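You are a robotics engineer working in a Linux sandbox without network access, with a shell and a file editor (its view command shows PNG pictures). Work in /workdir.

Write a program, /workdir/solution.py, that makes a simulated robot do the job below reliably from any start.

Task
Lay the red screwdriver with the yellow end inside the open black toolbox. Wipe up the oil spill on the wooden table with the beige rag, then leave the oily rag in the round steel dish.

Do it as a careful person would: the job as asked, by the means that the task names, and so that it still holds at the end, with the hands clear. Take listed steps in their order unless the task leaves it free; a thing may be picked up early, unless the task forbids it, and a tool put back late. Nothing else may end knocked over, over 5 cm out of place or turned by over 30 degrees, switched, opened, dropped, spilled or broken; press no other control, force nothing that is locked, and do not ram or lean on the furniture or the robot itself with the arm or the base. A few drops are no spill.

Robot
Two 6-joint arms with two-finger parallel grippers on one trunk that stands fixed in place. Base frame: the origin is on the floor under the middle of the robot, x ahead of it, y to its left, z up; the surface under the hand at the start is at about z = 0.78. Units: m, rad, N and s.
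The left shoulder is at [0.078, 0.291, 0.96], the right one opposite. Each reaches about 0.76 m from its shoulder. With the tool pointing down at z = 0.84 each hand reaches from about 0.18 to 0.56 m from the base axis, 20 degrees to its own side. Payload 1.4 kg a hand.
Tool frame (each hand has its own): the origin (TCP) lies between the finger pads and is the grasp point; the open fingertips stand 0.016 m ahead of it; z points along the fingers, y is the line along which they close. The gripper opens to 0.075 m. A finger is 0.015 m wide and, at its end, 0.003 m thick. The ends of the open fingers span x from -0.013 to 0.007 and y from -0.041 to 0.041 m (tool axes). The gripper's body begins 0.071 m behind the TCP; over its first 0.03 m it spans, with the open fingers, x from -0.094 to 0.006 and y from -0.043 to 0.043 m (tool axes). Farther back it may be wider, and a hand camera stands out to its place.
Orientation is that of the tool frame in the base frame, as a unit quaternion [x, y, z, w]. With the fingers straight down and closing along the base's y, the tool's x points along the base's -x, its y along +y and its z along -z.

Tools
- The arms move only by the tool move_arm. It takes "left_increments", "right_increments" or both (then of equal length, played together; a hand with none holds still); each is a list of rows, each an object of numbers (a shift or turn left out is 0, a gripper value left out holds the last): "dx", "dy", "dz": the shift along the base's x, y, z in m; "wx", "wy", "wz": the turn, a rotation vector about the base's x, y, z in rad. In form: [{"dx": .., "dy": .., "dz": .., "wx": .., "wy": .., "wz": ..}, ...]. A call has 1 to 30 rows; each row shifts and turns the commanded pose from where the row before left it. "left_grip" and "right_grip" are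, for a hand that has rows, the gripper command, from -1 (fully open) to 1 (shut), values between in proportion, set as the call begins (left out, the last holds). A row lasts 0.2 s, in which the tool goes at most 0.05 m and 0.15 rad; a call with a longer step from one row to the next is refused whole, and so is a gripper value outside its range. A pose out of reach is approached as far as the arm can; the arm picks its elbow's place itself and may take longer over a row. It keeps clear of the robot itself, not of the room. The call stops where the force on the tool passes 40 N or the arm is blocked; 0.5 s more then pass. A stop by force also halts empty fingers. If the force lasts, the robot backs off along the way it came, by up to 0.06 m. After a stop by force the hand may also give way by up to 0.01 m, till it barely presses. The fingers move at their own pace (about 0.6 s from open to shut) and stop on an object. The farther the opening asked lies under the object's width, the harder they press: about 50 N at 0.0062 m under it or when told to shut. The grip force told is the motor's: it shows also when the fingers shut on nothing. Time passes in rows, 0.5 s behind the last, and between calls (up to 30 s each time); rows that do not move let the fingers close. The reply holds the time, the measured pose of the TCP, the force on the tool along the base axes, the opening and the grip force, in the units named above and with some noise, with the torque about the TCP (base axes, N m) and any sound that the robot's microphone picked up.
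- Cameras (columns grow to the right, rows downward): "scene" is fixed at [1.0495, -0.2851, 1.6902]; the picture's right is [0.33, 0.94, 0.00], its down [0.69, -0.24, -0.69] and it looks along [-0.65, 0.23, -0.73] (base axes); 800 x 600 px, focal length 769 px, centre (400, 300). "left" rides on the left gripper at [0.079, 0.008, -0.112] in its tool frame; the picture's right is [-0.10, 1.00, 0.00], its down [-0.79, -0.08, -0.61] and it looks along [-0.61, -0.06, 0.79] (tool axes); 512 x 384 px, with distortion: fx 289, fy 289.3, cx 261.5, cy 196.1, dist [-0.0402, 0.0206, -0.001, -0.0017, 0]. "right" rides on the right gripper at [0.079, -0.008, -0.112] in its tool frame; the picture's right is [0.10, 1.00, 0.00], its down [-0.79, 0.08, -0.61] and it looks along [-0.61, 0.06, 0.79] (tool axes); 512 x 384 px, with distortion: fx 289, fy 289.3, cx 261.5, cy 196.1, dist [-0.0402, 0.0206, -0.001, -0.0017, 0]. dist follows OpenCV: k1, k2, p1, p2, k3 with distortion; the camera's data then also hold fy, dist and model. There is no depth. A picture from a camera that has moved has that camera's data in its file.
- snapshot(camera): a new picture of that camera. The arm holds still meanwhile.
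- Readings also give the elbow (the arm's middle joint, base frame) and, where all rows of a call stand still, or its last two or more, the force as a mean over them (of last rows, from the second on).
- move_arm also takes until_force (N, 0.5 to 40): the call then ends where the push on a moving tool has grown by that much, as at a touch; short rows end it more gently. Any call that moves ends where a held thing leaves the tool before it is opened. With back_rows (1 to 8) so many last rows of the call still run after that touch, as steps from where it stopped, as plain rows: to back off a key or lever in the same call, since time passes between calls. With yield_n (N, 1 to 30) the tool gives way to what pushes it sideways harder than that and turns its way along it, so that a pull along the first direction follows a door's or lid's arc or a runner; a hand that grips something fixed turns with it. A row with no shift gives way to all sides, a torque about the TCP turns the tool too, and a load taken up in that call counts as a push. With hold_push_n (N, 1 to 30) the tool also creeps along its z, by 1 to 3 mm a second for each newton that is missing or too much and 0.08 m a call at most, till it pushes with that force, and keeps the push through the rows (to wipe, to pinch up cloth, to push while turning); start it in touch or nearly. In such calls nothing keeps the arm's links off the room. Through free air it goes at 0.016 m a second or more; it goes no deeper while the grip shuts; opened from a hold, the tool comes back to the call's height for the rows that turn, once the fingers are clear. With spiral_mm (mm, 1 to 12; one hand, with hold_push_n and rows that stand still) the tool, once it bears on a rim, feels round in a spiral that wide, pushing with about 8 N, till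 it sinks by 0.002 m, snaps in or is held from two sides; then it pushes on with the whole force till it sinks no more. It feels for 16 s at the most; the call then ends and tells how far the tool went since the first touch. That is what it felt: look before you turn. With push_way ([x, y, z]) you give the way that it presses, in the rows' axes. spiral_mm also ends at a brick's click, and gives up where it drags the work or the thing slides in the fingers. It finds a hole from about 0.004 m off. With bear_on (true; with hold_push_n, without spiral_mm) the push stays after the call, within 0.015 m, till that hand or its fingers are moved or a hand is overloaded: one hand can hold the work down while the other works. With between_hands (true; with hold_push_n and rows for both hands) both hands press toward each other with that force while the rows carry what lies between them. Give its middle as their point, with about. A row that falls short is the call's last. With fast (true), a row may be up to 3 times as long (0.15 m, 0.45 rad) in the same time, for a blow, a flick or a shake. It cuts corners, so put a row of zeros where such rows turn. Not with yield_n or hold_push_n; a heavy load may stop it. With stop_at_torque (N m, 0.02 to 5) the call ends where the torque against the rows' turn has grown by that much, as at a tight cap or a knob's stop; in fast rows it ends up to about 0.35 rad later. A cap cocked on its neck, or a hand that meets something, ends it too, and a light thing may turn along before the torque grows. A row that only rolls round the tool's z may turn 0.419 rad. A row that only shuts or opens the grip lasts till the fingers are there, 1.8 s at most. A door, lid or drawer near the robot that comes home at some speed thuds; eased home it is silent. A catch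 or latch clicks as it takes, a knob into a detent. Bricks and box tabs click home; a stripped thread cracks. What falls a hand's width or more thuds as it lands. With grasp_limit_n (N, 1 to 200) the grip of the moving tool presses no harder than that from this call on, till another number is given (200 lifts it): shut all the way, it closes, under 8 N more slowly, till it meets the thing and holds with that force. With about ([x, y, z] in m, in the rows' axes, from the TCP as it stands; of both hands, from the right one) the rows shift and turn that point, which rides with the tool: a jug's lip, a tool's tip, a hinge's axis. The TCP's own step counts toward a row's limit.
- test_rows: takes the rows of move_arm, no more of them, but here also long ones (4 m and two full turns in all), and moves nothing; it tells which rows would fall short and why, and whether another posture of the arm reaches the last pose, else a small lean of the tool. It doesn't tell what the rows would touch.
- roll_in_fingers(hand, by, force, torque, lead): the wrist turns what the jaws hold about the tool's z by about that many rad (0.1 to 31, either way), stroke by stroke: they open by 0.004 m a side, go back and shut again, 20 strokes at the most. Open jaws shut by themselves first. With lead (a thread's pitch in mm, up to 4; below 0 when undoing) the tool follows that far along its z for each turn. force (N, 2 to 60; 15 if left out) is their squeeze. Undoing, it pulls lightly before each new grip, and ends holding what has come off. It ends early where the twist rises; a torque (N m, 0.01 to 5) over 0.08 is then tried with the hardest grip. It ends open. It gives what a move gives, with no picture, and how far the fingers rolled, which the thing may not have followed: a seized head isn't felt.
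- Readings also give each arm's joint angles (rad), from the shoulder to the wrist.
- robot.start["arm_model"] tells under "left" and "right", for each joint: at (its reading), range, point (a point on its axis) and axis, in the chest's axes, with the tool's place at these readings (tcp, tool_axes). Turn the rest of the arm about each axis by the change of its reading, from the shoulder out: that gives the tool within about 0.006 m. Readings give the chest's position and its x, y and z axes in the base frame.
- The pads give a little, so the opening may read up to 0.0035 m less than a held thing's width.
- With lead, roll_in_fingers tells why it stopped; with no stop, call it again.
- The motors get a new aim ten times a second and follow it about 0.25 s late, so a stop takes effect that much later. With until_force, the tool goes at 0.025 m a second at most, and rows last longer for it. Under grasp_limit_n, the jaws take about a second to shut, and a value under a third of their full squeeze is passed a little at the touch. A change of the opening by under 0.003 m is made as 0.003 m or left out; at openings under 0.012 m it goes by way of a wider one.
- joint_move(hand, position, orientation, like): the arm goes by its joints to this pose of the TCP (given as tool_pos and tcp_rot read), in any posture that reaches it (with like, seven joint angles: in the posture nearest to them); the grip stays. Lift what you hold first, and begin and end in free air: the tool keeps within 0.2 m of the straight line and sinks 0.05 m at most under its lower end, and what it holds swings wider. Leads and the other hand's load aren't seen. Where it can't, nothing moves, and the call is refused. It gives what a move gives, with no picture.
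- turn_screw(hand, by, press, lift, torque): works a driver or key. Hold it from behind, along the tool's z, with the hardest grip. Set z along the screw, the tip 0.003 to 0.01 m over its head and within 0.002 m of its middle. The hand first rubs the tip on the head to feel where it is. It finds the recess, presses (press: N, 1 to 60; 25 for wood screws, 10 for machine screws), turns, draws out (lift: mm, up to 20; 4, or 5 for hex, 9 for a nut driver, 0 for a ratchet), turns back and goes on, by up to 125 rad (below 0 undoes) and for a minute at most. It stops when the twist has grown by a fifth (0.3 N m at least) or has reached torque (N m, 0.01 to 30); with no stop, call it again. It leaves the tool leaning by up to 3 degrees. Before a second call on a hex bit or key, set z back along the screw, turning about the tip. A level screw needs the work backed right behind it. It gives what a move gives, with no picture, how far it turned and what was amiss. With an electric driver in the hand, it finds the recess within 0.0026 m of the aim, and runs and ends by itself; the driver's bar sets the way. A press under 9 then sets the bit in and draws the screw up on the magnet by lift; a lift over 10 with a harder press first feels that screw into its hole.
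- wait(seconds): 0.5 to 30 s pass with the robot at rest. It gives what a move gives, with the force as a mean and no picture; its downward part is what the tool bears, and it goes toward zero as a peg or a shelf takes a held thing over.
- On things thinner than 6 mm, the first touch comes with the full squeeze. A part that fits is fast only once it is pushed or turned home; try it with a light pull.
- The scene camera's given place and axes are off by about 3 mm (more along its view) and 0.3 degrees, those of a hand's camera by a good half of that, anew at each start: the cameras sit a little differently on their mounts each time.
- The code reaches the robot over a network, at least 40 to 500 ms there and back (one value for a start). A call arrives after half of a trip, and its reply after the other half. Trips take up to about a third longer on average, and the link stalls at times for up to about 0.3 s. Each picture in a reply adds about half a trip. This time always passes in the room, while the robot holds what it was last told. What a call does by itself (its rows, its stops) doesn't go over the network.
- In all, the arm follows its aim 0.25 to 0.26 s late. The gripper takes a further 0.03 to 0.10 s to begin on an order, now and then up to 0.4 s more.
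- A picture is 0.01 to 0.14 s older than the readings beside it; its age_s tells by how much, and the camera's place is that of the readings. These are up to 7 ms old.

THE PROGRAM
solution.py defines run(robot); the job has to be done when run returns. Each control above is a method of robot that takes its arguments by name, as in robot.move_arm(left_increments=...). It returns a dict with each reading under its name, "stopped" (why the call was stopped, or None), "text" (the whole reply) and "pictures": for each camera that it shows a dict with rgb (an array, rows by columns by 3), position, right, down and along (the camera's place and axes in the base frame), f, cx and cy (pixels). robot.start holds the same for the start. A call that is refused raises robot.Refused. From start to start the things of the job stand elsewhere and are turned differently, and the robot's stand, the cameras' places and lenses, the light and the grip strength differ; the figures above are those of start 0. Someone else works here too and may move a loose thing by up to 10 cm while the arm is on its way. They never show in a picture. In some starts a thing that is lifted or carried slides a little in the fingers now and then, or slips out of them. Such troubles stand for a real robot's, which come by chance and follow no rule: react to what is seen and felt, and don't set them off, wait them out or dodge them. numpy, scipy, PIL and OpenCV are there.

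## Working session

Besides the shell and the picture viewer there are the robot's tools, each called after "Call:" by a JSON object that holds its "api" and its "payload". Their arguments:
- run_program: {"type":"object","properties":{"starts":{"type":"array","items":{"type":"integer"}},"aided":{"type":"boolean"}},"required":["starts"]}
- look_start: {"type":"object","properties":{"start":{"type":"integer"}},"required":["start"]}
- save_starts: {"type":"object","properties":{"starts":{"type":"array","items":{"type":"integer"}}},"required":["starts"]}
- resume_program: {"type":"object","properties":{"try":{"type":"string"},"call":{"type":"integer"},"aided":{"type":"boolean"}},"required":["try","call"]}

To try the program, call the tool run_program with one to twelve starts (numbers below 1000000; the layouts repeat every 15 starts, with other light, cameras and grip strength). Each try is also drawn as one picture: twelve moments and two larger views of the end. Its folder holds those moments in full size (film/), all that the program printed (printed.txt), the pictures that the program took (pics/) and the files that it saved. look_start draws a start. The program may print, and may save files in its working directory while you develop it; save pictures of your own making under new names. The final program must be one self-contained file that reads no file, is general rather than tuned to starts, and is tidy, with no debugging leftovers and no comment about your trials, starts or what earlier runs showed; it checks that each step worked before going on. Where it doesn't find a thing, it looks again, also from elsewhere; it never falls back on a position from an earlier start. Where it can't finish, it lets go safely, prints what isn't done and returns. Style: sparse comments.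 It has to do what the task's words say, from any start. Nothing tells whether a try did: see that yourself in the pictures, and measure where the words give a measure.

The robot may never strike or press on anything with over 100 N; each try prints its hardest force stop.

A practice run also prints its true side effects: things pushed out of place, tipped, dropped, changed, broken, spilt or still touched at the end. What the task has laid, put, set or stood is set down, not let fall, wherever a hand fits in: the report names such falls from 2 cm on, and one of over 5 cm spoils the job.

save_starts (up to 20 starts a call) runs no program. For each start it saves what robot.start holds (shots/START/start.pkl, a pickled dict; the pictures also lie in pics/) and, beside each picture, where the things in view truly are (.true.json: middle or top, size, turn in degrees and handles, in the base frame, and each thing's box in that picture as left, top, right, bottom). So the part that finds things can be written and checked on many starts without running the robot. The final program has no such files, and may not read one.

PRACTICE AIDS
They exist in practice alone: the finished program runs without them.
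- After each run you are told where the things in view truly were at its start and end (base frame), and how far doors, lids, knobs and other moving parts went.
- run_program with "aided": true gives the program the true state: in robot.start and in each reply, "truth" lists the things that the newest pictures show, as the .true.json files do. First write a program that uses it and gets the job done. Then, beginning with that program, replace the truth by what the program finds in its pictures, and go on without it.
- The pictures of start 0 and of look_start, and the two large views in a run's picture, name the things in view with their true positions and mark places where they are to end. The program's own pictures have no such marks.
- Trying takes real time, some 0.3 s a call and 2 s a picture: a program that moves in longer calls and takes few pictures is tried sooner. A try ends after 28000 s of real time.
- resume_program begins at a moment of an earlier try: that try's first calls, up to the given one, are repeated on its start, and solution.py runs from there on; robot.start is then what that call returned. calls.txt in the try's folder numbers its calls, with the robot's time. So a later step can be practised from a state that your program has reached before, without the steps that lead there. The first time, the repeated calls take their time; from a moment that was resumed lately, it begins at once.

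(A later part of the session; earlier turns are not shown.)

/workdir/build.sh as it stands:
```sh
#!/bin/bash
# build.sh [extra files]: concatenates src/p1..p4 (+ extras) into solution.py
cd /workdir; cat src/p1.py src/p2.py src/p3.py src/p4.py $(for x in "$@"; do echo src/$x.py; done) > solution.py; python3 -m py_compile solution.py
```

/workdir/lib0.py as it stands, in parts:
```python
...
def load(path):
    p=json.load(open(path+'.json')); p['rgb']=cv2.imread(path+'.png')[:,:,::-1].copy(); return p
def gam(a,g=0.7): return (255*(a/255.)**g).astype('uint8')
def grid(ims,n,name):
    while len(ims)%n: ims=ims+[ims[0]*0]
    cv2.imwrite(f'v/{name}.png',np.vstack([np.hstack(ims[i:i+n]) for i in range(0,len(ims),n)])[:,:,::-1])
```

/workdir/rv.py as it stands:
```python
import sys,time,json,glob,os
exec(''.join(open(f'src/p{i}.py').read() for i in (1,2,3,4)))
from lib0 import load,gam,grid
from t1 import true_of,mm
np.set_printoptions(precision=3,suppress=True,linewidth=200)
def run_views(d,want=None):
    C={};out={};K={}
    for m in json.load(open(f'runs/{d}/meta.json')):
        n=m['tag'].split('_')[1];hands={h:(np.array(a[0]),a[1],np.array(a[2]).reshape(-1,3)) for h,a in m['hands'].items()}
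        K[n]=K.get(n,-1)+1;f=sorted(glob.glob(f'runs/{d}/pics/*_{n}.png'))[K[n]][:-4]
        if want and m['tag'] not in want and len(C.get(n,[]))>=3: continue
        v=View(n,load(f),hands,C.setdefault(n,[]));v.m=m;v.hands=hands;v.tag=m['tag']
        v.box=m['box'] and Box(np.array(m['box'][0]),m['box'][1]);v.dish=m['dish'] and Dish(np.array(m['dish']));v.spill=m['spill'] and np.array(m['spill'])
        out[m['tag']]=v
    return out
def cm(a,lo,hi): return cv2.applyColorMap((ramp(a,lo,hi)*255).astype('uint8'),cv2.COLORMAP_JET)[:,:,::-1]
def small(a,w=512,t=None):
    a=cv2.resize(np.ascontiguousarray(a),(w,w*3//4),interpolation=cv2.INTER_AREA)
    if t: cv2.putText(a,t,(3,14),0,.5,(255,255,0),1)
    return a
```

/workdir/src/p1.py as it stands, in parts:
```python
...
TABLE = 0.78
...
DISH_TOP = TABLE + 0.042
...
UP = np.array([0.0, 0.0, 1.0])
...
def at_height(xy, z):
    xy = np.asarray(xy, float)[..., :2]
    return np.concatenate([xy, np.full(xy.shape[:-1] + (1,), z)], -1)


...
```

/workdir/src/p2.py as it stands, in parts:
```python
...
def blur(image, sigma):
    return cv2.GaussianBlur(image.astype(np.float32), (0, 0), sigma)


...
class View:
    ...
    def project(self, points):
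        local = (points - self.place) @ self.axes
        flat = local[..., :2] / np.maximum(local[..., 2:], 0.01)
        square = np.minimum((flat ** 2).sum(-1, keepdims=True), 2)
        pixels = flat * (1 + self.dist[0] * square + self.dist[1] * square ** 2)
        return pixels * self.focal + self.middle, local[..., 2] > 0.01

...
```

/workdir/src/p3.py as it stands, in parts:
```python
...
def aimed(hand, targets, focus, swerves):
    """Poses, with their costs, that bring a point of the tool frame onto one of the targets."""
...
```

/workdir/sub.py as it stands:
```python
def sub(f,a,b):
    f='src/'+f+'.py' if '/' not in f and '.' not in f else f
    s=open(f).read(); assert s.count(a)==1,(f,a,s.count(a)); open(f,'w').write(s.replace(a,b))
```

View /workdir/runs/014_start0/film.png

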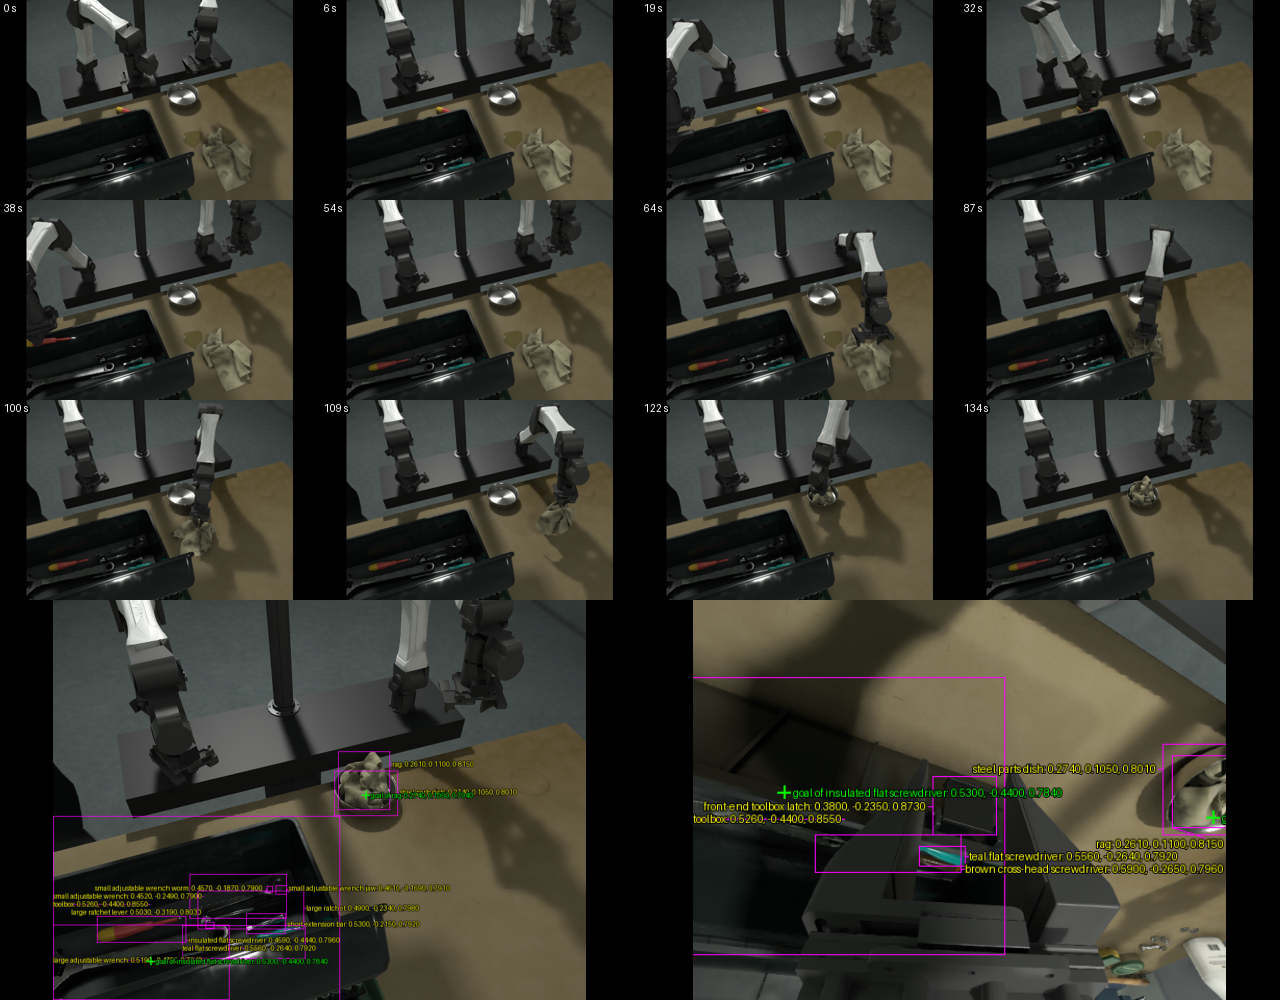

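```bash
cd /workdir && cat > endv.py <<'E'
# endv.py RUNDIRS : last dish view, last oil view, its tint, scene crop before / after
from rv import *
from PIL import Image
ims=[]
for d in sys.argv[1:]:
    d=os.path.basename(d.rstrip('/'))
    M=json.load(open(f'runs/{d}/meta.json'));L=[m['tag'] for m in M if m['tag'].endswith('left')][-2:]
    V=run_views(d,L);a,b=V[L[0]],V[L[1]];s=V['000_scene']
    f=sorted(glob.glob(f'runs/{d}/film/*'));e=np.array(Image.open(f[-1]).convert('RGB'))
    c=s.project(at_height(b.spill,TABLE))[0]*e.shape[1]/800
    crop=lambda im:cv2.getRectSubPix(im,(280,210),(float(c[0]),float(c[1]-55)))
    ims+=[small(gam(a.rgb),384,d),small(gam(b.rgb),384),small(cm(b.yellow-1.5*blur(b.red,1.5),-.15,.3),384),small(gam(crop(e)),384)]
grid(ims,4,'a')
E
ls runs/014_start0/film; python3 endv.py runs/014_*; grep -h "overhang\|Trying" runs/014_*/log.txt runs/014_*/printed.txt
```

```text
00_0s.png
01_6s.png
02_19s.png
03_32s.png
04_38s.png
05_54s.png
06_64s.png
07_87s.png
08_100s.png
09_109s.png
10_122s.png
11_134s.png
      overhang 063_left -> 0.014726507713884993 (0.0s)
      overhang 069_left -> 0.0 (0.0s)
      overhang 063_left -> 0.004032258064516129 (0.0s)
      overhang 066_left -> 0.019687712152070606 (0.0s)
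```

View /workdir/v/a.png

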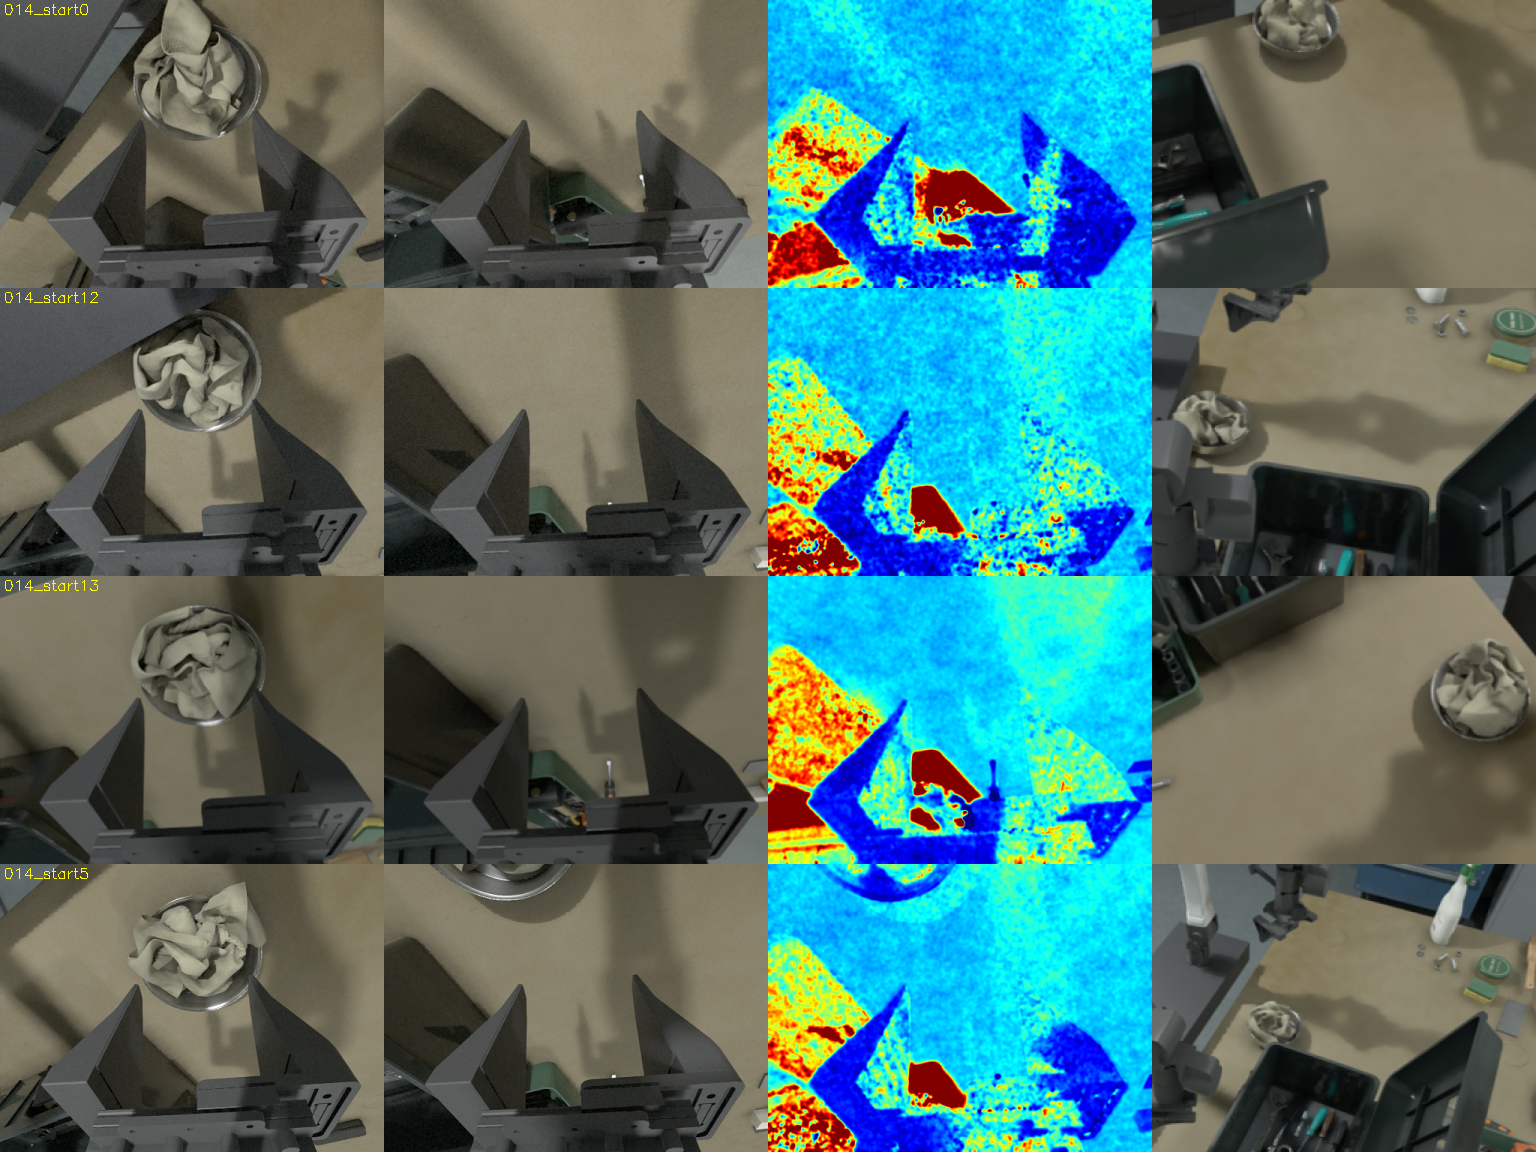

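```bash
cd /workdir && python3 - <<'E'
from sub import sub
sub('p4','''            poses, cost = aimed("left", [at_height(dish.centre, DISH_TOP - 0.002)], 0 * UP,
                                np.linspace(-1.8, 1.8, 13))''','''            poses, cost = aimed("left", [at_height(dish.centre, DISH_TOP)], RAG_MIDDLE,
                                np.linspace(-1.8, 1.8, 13))''')
sub('p1','''RAG_LEVEL = TABLE + 0.018
''','''RAG_LEVEL = TABLE + 0.018
RAG_MIDDLE = np.array([0.007, 0.0, -0.002])
''')
E
cat fake.py; ./build.sh dbg
```

```text
import sys,time,os
os.environ['OMP_NUM_THREADS']='1';os.environ['OPENBLAS_NUM_THREADS']='1'
exec(''.join(open(f'src/p{i}.py').read() for i in (1,2,3,4)))
from t1 import start,true_of
np.set_printoptions(precision=3,suppress=True,linewidth=200)
V=int(os.environ.get('V',0))
class Fake:
    class Refused(Exception): pass
    def __init__(s,i,T):
        s.start=start(i);s.st=dict(s.start);s.T=T;s.rows={'left':0,'right':0};s.worst=(9,'');s.room=9
    def snapshot(s,camera): return {}
    def move_arm(s,**k):
        h='left' if 'left_increments' in k else 'right';st=s.st=dict(s.st)
        p=np.array(st[h+'_tool_pos']);R=Rotation.from_quat(st[h+'_tcp_rot']);P=[]
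        assert 1<=len(k[h+'_increments'])<=30
        for r in k[h+'_increments']:
            v=np.array(list(r.values()));assert norm(v[:3])<.05 and norm(v[3:])<.15,v
            p=p+v[:3];R=Rotation.from_rotvec(v[3:])*R;P.append(pose_of(p,R.as_matrix()))
        P=np.array(P);s.rows[h]+=len(P)+4
        st[h+'_tool_pos']=p;st[h+'_tcp_rot']=R.as_quat()
        if h+'_grip' in k:
            w=.075*(1-k[h+'_grip'])/2
            if w<.001: w=.025 if h=='right' else .007
            elif h=='right' and st[h+'_grip_width']==.025: s.T['grip']=p[:2];s.place=P[-1]
            st[h+'_grip_width']=w
            if w in(.025,.007): setattr(s,h,P[-1])
        H=getattr(JOB,h);g=clearance(h,P,st[h+'_grip_width'],H.load,Box(s.T['box'],0),Dish(s.T['dish'])).min();room=posture(h,P)[0].min()
        fn=[f.function for f in __import__('inspect').stack(0)][2:6]
        if 'unfold' not in fn: s.worst=min(s.worst,(round(float(g),3),'/'.join(fn[1:3])));s.room=min(s.room,room)
        if V: print(h,len(P),P[-1],'gap %.3f room %.2f'%(g,room),fn)
        return st
class FV:
    name='scene'
    def sees(s,p,z): return np.ones(p.shape[:-1],bool)
    def sample(s,i,p,z): return np.ones(p.shape[:-1])
def ell(c,a,b):
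    g=lattice((0.12,-.25),(.98,.62),.002).reshape(-1,2);p=g[norm((g-c)/[a,b])<1];return Patch(p.mean(0),p,len(p)*4e-6,True)
Rig.view=lambda s,c,r:FV()
find_box=lambda v,b=None:Box(R.T['box'],0.);refit_near_rim=lambda v,b,p:b
box_clutter=lambda v,b,p:1.*((in_box(b,p)[...,0]>-.05)|(in_box(b,p)[...,1]>.09))*bool(v)*.5
find_driver=lambda v:Driver(R.T['grip'],R.T['axis']);find_dish=lambda v,*a:Dish(R.T['dish'])
find_rag=lambda v,b:ell(R.T['rag']+[.015,0],.12,.085);find_oil=lambda v,b,near=None,l=0:[ell(R.T['oil'],.043,.04)] if near is None else []
rag_mask=bare_table=lambda *a:None;overhang=lambda *a:0
_i=Job.__init__
def init(s,r):
    global JOB;JOB=s;_i(s,r)
Job.__init__=init
def moved(T,rng):
    while 1:
        U=dict(T);mv=lambda:rng.uniform(.03,.1)*heading(rng.uniform(0,7))
        for k in('grip','dish','rag'): U[k]=T[k]+mv()
        U['axis']=heading(rng.uniform(0,7));sd=U['grip']+np.linspace(-.048,.119,9)[:,None]*U['axis']
        B=Box(T['box'],0)
        if (np.abs(in_box(B,sd))<BOX_FOOT+.04).all(1).any() or sd[:,0].min()<.15 or U['grip'][0]<.19 or norm(sd-U['dish']).min()<.1: continue
        if U['dish'][0]<.23 or norm(U['dish']-U['oil'])<.13 or norm(U['dish']-U['rag'])<.2 or to_box(B,at_height(U['dish'],.8))<.08: continue
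        return U
for i in map(int,sys.argv[1:]):
    T=true_of(i%15)
    if i>=15: T=moved(T,np.random.default_rng(i))
    T0=dict(T);R=Fake(i%15,T);t=time.time();run(R);g=lambda n:getattr(R,n,np.zeros(6))
    print(i,R.rows,'worst',R.worst,'room %.2f'%R.room,'%.0fs'%(time.time()-t),'grasp',g('right')[2:],'place',g('place')[:2]-T['box'],g('place')[3:],'pinch',g('left')[:2]-T['rag'],g('left')[3:],{k:T0[k] for k in T0} if V else '')
```

Call:
{"api": "run_program", "payload": {"starts": [16,17,18,19,21,22,23,24,25,26,29], "aided": true}}

```text
start 16: the program ran to its end; ended at 120 s after 68 calls; force stops 0; side effects: none; picture: runs/015_start16/film.png
truly, at the start (base frame, m): insulated flat screwdriver middle [0.272, -0.192, 0.792], turned -146.0 degrees; toolbox top [0.53, -0.29, 0.784], turned -180.0 degrees; rag middle [0.621, 0.294, 0.793], its own corners [[0.597, 0.232, 0.781], [0.498, 0.335, 0.794], [0.596, 0.315, 0.805], [0.755, 0.225, 0.781]], 27% lying open; parts dish top [0.368, 0.306, 0.794], turned 89.0 degrees; front-end toolbox latch middle [0.38, -0.085, 0.873], turned to 165.0 degrees (shut 0.0, open 165.0); steel parts dish middle [0.368, 0.306, 0.801], turned 89.0 degrees; small adjustable wrench middle [0.452, -0.099, 0.79], turned 90.0 degrees; small adjustable wrench worm middle [0.457, -0.037, 0.79], turned to 1161.3 degrees (shut 0.0, open 2555.0); small adjustable wrench jaw middle [0.461, -0.019, 0.791], slid to 0.0107 (shut 0.0, open 0.023); large ratchet middle [0.49, -0.084, 0.798], turned -90.0 degrees; large ratchet lever middle [0.503, -0.169, 0.803], turned to 25.0 degrees (shut -25.0, open 25.0); short extension bar middle [0.53, -0.065, 0.792], turned -90.0 degrees; teal flat screwdriver middle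 [0.555, -0.114, 0.792], turned -97.0 degrees; brown cross-head screwdriver middle [0.59, -0.115, 0.796], turned -90.0 degrees; toolbox middle [0.526, -0.29, 0.855], turned -180.0 degrees; small ratchet middle [0.624, -0.093, 0.795], turned -90.0 degrees
truly, at the end (base frame, m): insulated flat screwdriver middle [0.466, -0.358, 0.796], turned -91.0 degrees; toolbox top [0.53, -0.29, 0.784], turned -180.0 degrees; rag middle [0.366, 0.292, 0.82], its own corners [[0.39, 0.265, 0.795], [0.393, 0.281, 0.795], [0.353, 0.331, 0.848], [0.38, 0.331, 0.796]], 10% lying open; parts dish top [0.368, 0.306, 0.794], turned 89.0 degrees; steel parts dish middle [0.368, 0.306, 0.801], turned 89.0 degrees; chair-end toolbox latch middle [0.38, -0.495, 0.873], turned to 165.0 degrees (shut 0.0, open 165.0); front-end toolbox latch middle [0.38, -0.085, 0.873], turned to 165.0 degrees (shut 0.0, open 165.0); toolbox middle [0.526, -0.29, 0.855], turned -180.0 degrees; large adjustable wrench middle [0.518, -0.329, 0.794], turned -94.0 degrees; large ratchet lever middle [0.503, -0.169, 0.803], turned to 25.0 degrees (shut -25.0, open 25.0); large adjustable wrench jaw middle [0.48, -0.474, 0.796], slid to 0.032 (shut 0.0, open 0.044); small adjustable wrench middle [0.452, -0.099, 0.79], turned 90.0 degrees; large ratchet middle [0.49, -0.084, 0.798], turned -90.0 degrees; small adjustable wrench worm middle [0.457, -0.037, 0.79], turned to 1161.3 degrees (shut 0.0, open 2555.0); medium adjustable wrench middle [0.601, -0.344, 0.792], turned -93.0 degrees; small adjustable wrench jaw middle [0.461, -0.019, 0.791], slid to 0.0107 (shut 0.0, open 0.023)
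truly, parts that move: front-end toolbox latch turns from 0 (shut) to 165 (open) degrees: 165 at the start, 165 to 165 on the way, 165 at the end; small adjustable wrench worm turns from 0 (shut) to 2555 (open) degrees: 1161.3 at the start, 1161.3 to 1161.3 on the way, 1161.3 at the end; small adjustable wrench jaw slides from 0 (shut) to 23 (open) mm: 10.7 at the start, 10.7 to 10.7 on the way, 10.7 at the end; large ratchet lever turns from -25 (shut) to 25 (open) degrees: 25 at the start, 25 to 25 on the way, 25 at the end; large adjustable wrench jaw slides from 0 (shut) to 44 (open) mm: 32 at the start, 32 to 32 on the way, 32 at the end; medium adjustable wrench jaw slides from 0 (shut) to 35 (open) mm: 20.8 at the start, 20.8 to 20.8 on the way, 20.8 at the end; chair-end toolbox latch turns from 0 (shut) to 165 (open) degrees: 165 at the start, 165 to 165 on the way, 165 at the end; medium adjustable wrench worm turns from 0 (shut) to 2555 (open) degrees: 1509.7 at the start, 1509.7 to 1509.7 on the way, 1509.7 at the end
calls 68 cpu 11

start 17: the program ran to its end; ended at 114 s after 66 calls; force stops 0; side effects: none; picture: runs/015_start17/film.png
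truly, at the start (base frame, m): insulated flat screwdriver middle [0.27, -0.011, 0.792], turned -4.0 degrees; toolbox top [0.53, -0.34, 0.784], turned -180.0 degrees; rag middle [0.621, 0.243, 0.793], its own corners [[0.597, 0.182, 0.781], [0.498, 0.285, 0.794], [0.596, 0.265, 0.805], [0.755, 0.174, 0.781]], 27% lying open; parts dish top [0.326, 0.124, 0.794], turned 22.0 degrees; front-end toolbox latch middle [0.38, -0.135, 0.873], turned to 165.0 degrees (shut 0.0, open 165.0); steel parts dish middle [0.326, 0.124, 0.801], turned 22.0 degrees; small adjustable wrench worm middle [0.457, -0.087, 0.79], turned to 1161.3 degrees (shut 0.0, open 2555.0); small adjustable wrench jaw middle [0.461, -0.07, 0.791], slid to 0.0107 (shut 0.0, open 0.023); small adjustable wrench middle [0.452, -0.15, 0.79], turned 90.0 degrees; large ratchet middle [0.49, -0.134, 0.798], turned -90.0 degrees; short extension bar middle [0.53, -0.115, 0.792], turned -90.0 degrees; large ratchet lever middle [0.503, -0.219, 0.803], turned to 25.0 degrees (shut -25.0, open 25.0); teal flat screwdriver middle [0.555, -0.164, 0.792], turned -97.0 degrees; brown cross-head screwdriver middle [0.59, -0.165, 0.796], turned -90.0 degrees; small ratchet middle [0.624, -0.143, 0.795], turned -90.0 degrees; toolbox middle [0.526, -0.34, 0.855], turned -180.0 degrees
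truly, at the end (base frame, m): insulated flat screwdriver middle [0.459, -0.37, 0.796], turned -93.0 degrees; toolbox top [0.53, -0.34, 0.784], turned -180.0 degrees; rag middle [0.314, 0.136, 0.814], its own corners [[0.356, 0.186, 0.822], [0.242, 0.19, 0.789], [0.321, 0.146, 0.855], [0.339, 0.115, 0.796]], 14% lying open; parts dish top [0.326, 0.124, 0.794], turned 22.0 degrees; steel parts dish middle [0.326, 0.124, 0.801], turned 22.0 degrees; toolbox middle [0.526, -0.34, 0.855], turned -180.0 degrees; large ratchet lever middle [0.503, -0.219, 0.803], turned to 25.0 degrees (shut -25.0, open 25.0); small adjustable wrench middle [0.452, -0.15, 0.79], turned 90.0 degrees; large adjustable wrench middle [0.518, -0.38, 0.794], turned -94.0 degrees; large ratchet middle [0.49, -0.134, 0.798], turned -90.0 degrees; small adjustable wrench worm middle [0.457, -0.087, 0.79], turned to 1161.3 degrees (shut 0.0, open 2555.0); large adjustable wrench worm middle [0.501, -0.496, 0.796], turned to 1858.1 degrees (shut 0.0, open 2555.0); small adjustable wrench jaw middle [0.461, -0.07, 0.791], slid to 0.0107 (shut 0.0, open 0.023); large adjustable wrench jaw middle [0.479, -0.524, 0.796], slid to 0.032 (shut 0.0, open 0.044); short extension bar middle [0.53, -0.115, 0.792], turned -90.0 degrees; medium adjustable wrench middle [0.601, -0.395, 0.792], turned -93.0 degrees
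truly, parts that move: front-end toolbox latch turns from 0 (shut) to 165 (open) degrees: 165 at the start, 165 to 165 on the way, 165 at the end; small adjustable wrench worm turns from 0 (shut) to 2555 (open) degrees: 1161.3 at the start, 1161.3 to 1161.3 on the way, 1161.3 at the end; small adjustable wrench jaw slides from 0 (shut) to 23 (open) mm: 10.7 at the start, 10.7 to 10.7 on the way, 10.7 at the end; large ratchet lever turns from -25 (shut) to 25 (open) degrees: 25 at the start, 25 to 25 on the way, 25 at the end; large adjustable wrench worm turns from 0 (shut) to 2555 (open) degrees: 1858.1 at the start, 1858.1 to 1858.1 on the way, 1858.1 at the end; large adjustable wrench jaw slides from 0 (shut) to 44 (open) mm: 32 at the start, 32 to 32 on the way, 32 at the end; medium adjustable wrench jaw slides from 0 (shut) to 35 (open) mm: 20.8 at the start, 20.8 to 20.8 on the way, 20.8 at the end; medium adjustable wrench worm turns from 0 (shut) to 2555 (open) degrees: 1509.7 at the start, 1509.7 to 1509.7 on the way, 1509.7 at the end
calls 66 cpu 12

start 18: the program ran to its end; ended at 116 s after 65 calls; force stops 0; side effects: none; picture: runs/015_start18/film.png
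truly, at the start (base frame, m): insulated flat screwdriver middle [0.304, -0.152, 0.792], turned -102.0 degrees; toolbox top [0.53, -0.29, 0.784], turned -180.0 degrees; rag middle [0.621, 0.293, 0.793], its own corners [[0.597, 0.232, 0.781], [0.498, 0.335, 0.794], [0.596, 0.315, 0.805], [0.755, 0.224, 0.781]], 27% lying open; parts dish top [0.282, 0.18, 0.794], turned 66.0 degrees; front-end toolbox latch middle [0.38, -0.085, 0.873], turned to 165.0 degrees (shut 0.0, open 165.0); steel parts dish middle [0.282, 0.18, 0.801], turned 66.0 degrees; small adjustable wrench middle [0.452, -0.1, 0.79], turned 90.0 degrees; large ratchet middle [0.49, -0.084, 0.798], turned -90.0 degrees; short extension bar middle [0.53, -0.065, 0.792], turned -90.0 degrees; teal flat screwdriver middle [0.555, -0.114, 0.792], turned -97.0 degrees; toolbox middle [0.526, -0.29, 0.855], turned -180.0 degrees; brown cross-head screwdriver middle [0.59, -0.115, 0.796], turned -90.0 degrees; small ratchet middle [0.624, -0.093, 0.795], turned -90.0 degrees; large adjustable wrench middle [0.518, -0.33, 0.794], turned -94.0 degrees
truly, at the end (base frame, m): insulated flat screwdriver middle [0.465, -0.299, 0.796], turned -82.0 degrees; toolbox top [0.53, -0.29, 0.784], turned -180.0 degrees; rag middle [0.269, 0.19, 0.814], its own corners [[0.25, 0.258, 0.793], [0.262, 0.292, 0.789], [0.282, 0.214, 0.84], [0.298, 0.164, 0.795]], 14% lying open; parts dish top [0.282, 0.18, 0.794], turned 66.0 degrees; steel parts dish middle [0.282, 0.18, 0.801], turned 66.0 degrees; chair-end toolbox latch middle [0.38, -0.495, 0.873], turned to 165.0 degrees (shut 0.0, open 165.0); front-end toolbox latch middle [0.38, -0.085, 0.873], turned to 165.0 degrees (shut 0.0, open 165.0); toolbox middle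 [0.526, -0.29, 0.855], turned -180.0 degrees; large adjustable wrench middle [0.518, -0.33, 0.794], turned -94.0 degrees; large adjustable wrench jaw middle [0.479, -0.474, 0.796], slid to 0.032 (shut 0.0, open 0.044); large adjustable wrench worm middle [0.501, -0.446, 0.796], turned to 1858.1 degrees (shut 0.0, open 2555.0); small adjustable wrench middle [0.452, -0.1, 0.79], turned 90.0 degrees; large ratchet middle [0.49, -0.084, 0.798], turned -90.0 degrees; medium adjustable wrench middle [0.601, -0.345, 0.792], turned -93.0 degrees; medium adjustable wrench jaw middle [0.576, -0.462, 0.794], slid to 0.0208 (shut 0.0, open 0.035); medium adjustable wrench worm middle [0.588, -0.438, 0.793], turned to 1509.7 degrees (shut 0.0, open 2555.0)
truly, parts that move: front-end toolbox latch turns from 0 (shut) to 165 (open) degrees: 165 at the start, 165 to 165 on the way, 165 at the end; large adjustable wrench jaw slides from 0 (shut) to 44 (open) mm: 32 at the start, 32 to 32 on the way, 32 at the end; large adjustable wrench worm turns from 0 (shut) to 2555 (open) degrees: 1858.1 at the start, 1858.1 to 1858.1 on the way, 1858.1 at the end; medium adjustable wrench jaw slides from 0 (shut) to 35 (open) mm: 20.8 at the start, 20.8 to 20.8 on the way, 20.8 at the end; medium adjustable wrench worm turns from 0 (shut) to 2555 (open) degrees: 1509.7 at the start, 1509.7 to 1509.7 on the way, 1509.7 at the end; chair-end toolbox latch turns from 0 (shut) to 165 (open) degrees: 165 at the start, 165 to 165 on the way, 165 at the end; toolbox lid turns from 0 (shut) to 112 (open) degrees: 112 at the start, 112 to 112 on the way, 112 at the end; large ratchet lever turns from -25 (shut) to 25 (open) degrees: 25 at the start, 25 to 25 on the way, 25 at the end
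calls 65 cpu 11

start 19: the program ran to its end; ended at 133 s after 81 calls; force stops 1, the hardest at 40 N; side effects: none; picture: runs/015_start19/film.png
truly, at the start (base frame, m): insulated flat screwdriver middle [0.334, -0.306, 0.792], turned 102.0 degrees; toolbox top [0.53, -0.34, 0.784], turned -180.0 degrees; rag middle [0.621, 0.243, 0.793], its own corners [[0.597, 0.182, 0.781], [0.498, 0.285, 0.794], [0.596, 0.265, 0.805], [0.755, 0.174, 0.781]], 27% lying open; parts dish top [0.341, 0.198, 0.794], turned -14.0 degrees; front-end toolbox latch middle [0.38, -0.135, 0.873], turned to 165.0 degrees (shut 0.0, open 165.0); steel parts dish middle [0.341, 0.198, 0.801], turned -14.0 degrees; small adjustable wrench middle [0.452, -0.15, 0.79], turned 90.0 degrees; small adjustable wrench jaw middle [0.461, -0.07, 0.791], slid to 0.0107 (shut 0.0, open 0.023); large ratchet middle [0.49, -0.134, 0.798], turned -90.0 degrees; short extension bar middle [0.53, -0.115, 0.792], turned -90.0 degrees; toolbox middle [0.526, -0.34, 0.855], turned -180.0 degrees; teal flat screwdriver middle [0.555, -0.164, 0.792], turned -97.0 degrees; brown cross-head screwdriver middle [0.59, -0.165, 0.796], turned -90.0 degrees; large adjustable wrench middle [0.518, -0.38, 0.794], turned -94.0 degrees; small ratchet middle [0.624, -0.143, 0.795], turned -90.0 degrees
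truly, at the end (base frame, m): insulated flat screwdriver middle [0.459, -0.329, 0.796], turned 89.0 degrees; toolbox top [0.53, -0.34, 0.784], turned -180.0 degrees; rag middle [0.334, 0.194, 0.815], its own corners [[0.339, 0.176, 0.795], [0.285, 0.196, 0.813], [0.32, 0.227, 0.84], [0.382, 0.181, 0.795]], 11% lying open; parts dish top [0.341, 0.198, 0.794], turned -14.0 degrees; steel parts dish middle [0.341, 0.198, 0.801], turned -14.0 degrees; toolbox middle [0.526, -0.34, 0.855], turned -180.0 degrees; small adjustable wrench middle [0.452, -0.15, 0.79], turned 90.0 degrees; large adjustable wrench middle [0.518, -0.38, 0.794], turned -94.0 degrees; large ratchet middle [0.49, -0.134, 0.798], turned -90.0 degrees; large adjustable wrench worm middle [0.501, -0.496, 0.796], turned to 1858.1 degrees (shut 0.0, open 2555.0); small adjustable wrench jaw middle [0.461, -0.07, 0.791], slid to 0.0107 (shut 0.0, open 0.023); large adjustable wrench jaw middle [0.479, -0.524, 0.796], slid to 0.032 (shut 0.0, open 0.044); short extension bar middle [0.53, -0.115, 0.792], turned -90.0 degrees; medium adjustable wrench middle [0.601, -0.395, 0.792], turned -93.0 degrees; teal flat screwdriver middle [0.555, -0.164, 0.792], turned -97.0 degrees; medium adjustable wrench worm middle [0.588, -0.488, 0.793], turned to 1509.7 degrees (shut 0.0, open 2555.0)
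truly, parts that move: front-end toolbox latch turns from 0 (shut) to 165 (open) degrees: 165 at the start, 165 to 165 on the way, 165 at the end; small adjustable wrench jaw slides from 0 (shut) to 23 (open) mm: 10.7 at the start, 10.7 to 10.7 on the way, 10.7 at the end; large adjustable wrench worm turns from 0 (shut) to 2555 (open) degrees: 1858.1 at the start, 1858.1 to 1858.1 on the way, 1858.1 at the end; large adjustable wrench jaw slides from 0 (shut) to 44 (open) mm: 32 at the start, 32 to 32 on the way, 32 at the end; medium adjustable wrench jaw slides from 0 (shut) to 35 (open) mm: 20.8 at the start, 20.8 to 20.8 on the way, 20.8 at the end; medium adjustable wrench worm turns from 0 (shut) to 2555 (open) degrees: 1509.7 at the start, 1509.7 to 1509.7 on the way, 1509.7 at the end; toolbox lid turns from 0 (shut) to 112 (open) degrees: 112 at the start, 112 to 112 on the way, 112 at the end; large ratchet lever turns from -25 (shut) to 25 (open) degrees: 25 at the start, 25 to 25 on the way, 25 at the end
Trying again: the right arm stopped: stopped in row 1 (right hand): the force on the tool passed its limit at 40 N (the readings are from after the stop); the commanded pose is now the measured one.
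calls 81 cpu 13

start 21: the program ran to its end; ended at 121 s after 67 calls; force stops 0; side effects: none; picture: runs/015_start21/film.png
truly, at the start (base frame, m): insulated flat screwdriver middle [0.283, -0.231, 0.792], turned 163.0 degrees; toolbox top [0.53, -0.44, 0.784], turned -180.0 degrees; rag middle [0.621, 0.143, 0.793], its own corners [[0.597, 0.082, 0.781], [0.498, 0.185, 0.794], [0.596, 0.165, 0.805], [0.755, 0.074, 0.781]], 27% lying open; parts dish top [0.305, 0.172, 0.794], turned -110.0 degrees; steel parts dish middle [0.305, 0.172, 0.801], turned -110.0 degrees; front-end toolbox latch middle [0.38, -0.235, 0.873], turned to 165.0 degrees (shut 0.0, open 165.0); small adjustable wrench jaw middle [0.461, -0.17, 0.791], slid to 0.0107 (shut 0.0, open 0.023); small adjustable wrench worm middle [0.457, -0.187, 0.79], turned to 1161.3 degrees (shut 0.0, open 2555.0); small adjustable wrench middle [0.452, -0.25, 0.79], turned 90.0 degrees; large ratchet middle [0.49, -0.234, 0.798], turned -90.0 degrees; short extension bar middle [0.53, -0.215, 0.792], turned -90.0 degrees; large ratchet lever middle [0.503, -0.319, 0.803], turned to 25.0 degrees (shut -25.0, open 25.0); teal flat screwdriver middle [0.555, -0.264, 0.792], turned -97.0 degrees; brown cross-head screwdriver middle [0.59, -0.265, 0.796], turned -90.0 degrees
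truly, at the end (base frame, m): insulated flat screwdriver middle [0.432, -0.458, 0.796], turned 86.0 degrees; toolbox top [0.53, -0.44, 0.784], turned -180.0 degrees; rag middle [0.298, 0.164, 0.815], its own corners [[0.328, 0.155, 0.795], [0.265, 0.14, 0.814], [0.31, 0.17, 0.853], [0.341, 0.154, 0.795]], 12% lying open; parts dish top [0.305, 0.172, 0.794], turned -110.0 degrees; front-end toolbox latch middle [0.38, -0.235, 0.873], turned to 165.0 degrees (shut 0.0, open 165.0); steel parts dish middle [0.305, 0.172, 0.801], turned -110.0 degrees; small adjustable wrench middle [0.452, -0.25, 0.79], turned 90.0 degrees; small adjustable wrench worm middle [0.457, -0.187, 0.79], turned to 1161.3 degrees (shut 0.0, open 2555.0); large ratchet lever middle [0.503, -0.319, 0.803], turned to 25.0 degrees (shut -25.0, open 25.0); large ratchet middle [0.49, -0.234, 0.798], turned -90.0 degrees; small adjustable wrench jaw middle [0.461, -0.17, 0.791], slid to 0.0107 (shut 0.0, open 0.023); toolbox middle [0.526, -0.44, 0.855], turned -180.0 degrees; short extension bar middle [0.53, -0.215, 0.792], turned -90.0 degrees; teal flat screwdriver middle [0.555, -0.264, 0.792], turned -97.0 degrees; large adjustable wrench middle [0.518, -0.48, 0.794], turned -94.0 degrees; brown cross-head screwdriver middle [0.59, -0.265, 0.796], turned -90.0 degrees
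truly, parts that move: front-end toolbox latch turns from 0 (shut) to 165 (open) degrees: 165 at the start, 165 to 165 on the way, 165 at the end; small adjustable wrench jaw slides from 0 (shut) to 23 (open) mm: 10.7 at the start, 10.7 to 10.7 on the way, 10.7 at the end; small adjustable wrench worm turns from 0 (shut) to 2555 (open) degrees: 1161.3 at the start, 1161.3 to 1161.3 on the way, 1161.3 at the end; large ratchet lever turns from -25 (shut) to 25 (open) degrees: 25 at the start, 25 to 25 on the way, 25 at the end; large adjustable wrench worm turns from 0 (shut) to 2555 (open) degrees: 1858.1 at the start, 1858.1 to 1858.1 on the way, 1858.1 at the end; large adjustable wrench jaw slides from 0 (shut) to 44 (open) mm: 32 at the start, 32 to 32 on the way, 32 at the end; toolbox lid turns from 0 (shut) to 112 (open) degrees: 112 at the start, 112 to 112 on the way, 112 at the end; medium adjustable wrench worm turns from 0 (shut) to 2555 (open) degrees: 1509.7 at the start, 1509.7 to 1509.7 on the way, 1509.7 at the end
calls 67 cpu 12

start 22: the program ran to its end; ended at 198 s after 131 calls; force stops 0; side effects: parts dish is still touched; picture: runs/015_start22/film.png
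truly, at the start (base frame, m): insulated flat screwdriver middle [0.22, -0.158, 0.792], turned 146.0 degrees; toolbox top [0.48, -0.29, 0.784], turned -180.0 degrees; rag middle [0.571, 0.293, 0.793], its own corners [[0.547, 0.232, 0.781], [0.448, 0.335, 0.794], [0.546, 0.315, 0.805], [0.705, 0.224, 0.781]], 27% lying open; parts dish top [0.234, 0.189, 0.794], turned 118.0 degrees; steel parts dish middle [0.234, 0.189, 0.801], turned 118.0 degrees; chair-end toolbox latch middle [0.33, -0.495, 0.873], turned to 165.0 degrees (shut 0.0, open 165.0); large adjustable wrench middle [0.468, -0.33, 0.794], turned -94.0 degrees; toolbox middle [0.476, -0.29, 0.855], turned -180.0 degrees; front-end toolbox latch middle [0.33, -0.085, 0.873], turned to 165.0 degrees (shut 0.0, open 165.0); large adjustable wrench jaw middle [0.429, -0.474, 0.796], slid to 0.032 (shut 0.0, open 0.044); large adjustable wrench worm middle [0.451, -0.446, 0.796], turned to 1858.1 degrees (shut 0.0, open 2555.0); large ratchet lever middle [0.453, -0.169, 0.803], turned to 25.0 degrees (shut -25.0, open 25.0); small adjustable wrench middle [0.402, -0.1, 0.79], turned 90.0 degrees; medium adjustable wrench middle [0.551, -0.345, 0.792], turned -93.0 degrees; large ratchet middle [0.44, -0.084, 0.798], turned -90.0 degrees; medium adjustable wrench jaw middle [0.526, -0.462, 0.794], slid to 0.0208 (shut 0.0, open 0.035)
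truly, at the end (base frame, m): insulated flat screwdriver middle [0.405, -0.29, 0.796], turned 95.0 degrees; toolbox top [0.48, -0.29, 0.784], turned 180.0 degrees; rag middle [0.244, 0.149, 0.821], its own corners [[0.267, 0.191, 0.796], [0.235, 0.15, 0.801], [0.252, 0.224, 0.788], [0.285, 0.147, 0.791]], 12% lying open; parts dish top [0.226, 0.149, 0.802], turned 141.0 degrees; chair-end toolbox latch middle [0.33, -0.495, 0.873], turned to 165.0 degrees (shut 0.0, open 165.0); front-end toolbox latch middle [0.33, -0.085, 0.873], turned to 165.0 degrees (shut 0.0, open 165.0); toolbox middle [0.476, -0.29, 0.855], turned 180.0 degrees; steel parts dish middle [0.227, 0.149, 0.809], turned 141.0 degrees; large adjustable wrench middle [0.468, -0.33, 0.794], turned -94.0 degrees; large ratchet lever middle [0.453, -0.169, 0.803], turned to 25.0 degrees (shut -25.0, open 25.0); large adjustable wrench worm middle [0.451, -0.446, 0.796], turned to 1858.1 degrees (shut 0.0, open 2555.0); large adjustable wrench jaw middle [0.429, -0.474, 0.796], slid to 0.032 (shut 0.0, open 0.044); small adjustable wrench middle [0.402, -0.1, 0.79], turned 90.0 degrees; large ratchet middle [0.44, -0.084, 0.798], turned -90.0 degrees; medium adjustable wrench middle [0.551, -0.345, 0.792], turned -93.0 degrees; medium adjustable wrench worm middle [0.538, -0.438, 0.793], turned to 1509.7 degrees (shut 0.0, open 2555.0)
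truly, parts that move: chair-end toolbox latch turns from 0 (shut) to 165 (open) degrees: 165 at the start, 165 to 165 on the way, 165 at the end; front-end toolbox latch turns from 0 (shut) to 165 (open) degrees: 165 at the start, 165 to 165 on the way, 165 at the end; large adjustable wrench jaw slides from 0 (shut) to 44 (open) mm: 32 at the start, 32 to 32 on the way, 32 at the end; large adjustable wrench worm turns from 0 (shut) to 2555 (open) degrees: 1858.1 at the start, 1858.1 to 1858.1 on the way, 1858.1 at the end; large ratchet lever turns from -25 (shut) to 25 (open) degrees: 25 at the start, 25 to 25 on the way, 25 at the end; medium adjustable wrench jaw slides from 0 (shut) to 35 (open) mm: 20.8 at the start, 20.8 to 20.8 on the way, 20.8 at the end; medium adjustable wrench worm turns from 0 (shut) to 2555 (open) degrees: 1509.7 at the start, 1509.7 to 1509.7 on the way, 1509.7 at the end; toolbox lid turns from 0 (shut) to 112 (open) degrees: 112 at the start, 112 to 112 on the way, 112 at the end
calls 131 cpu 17

start 23: the program ran to its end; ended at 234 s after 155 calls; force stops 0; side effects: parts dish was pushed out of place; picture: runs/015_start23/film.png
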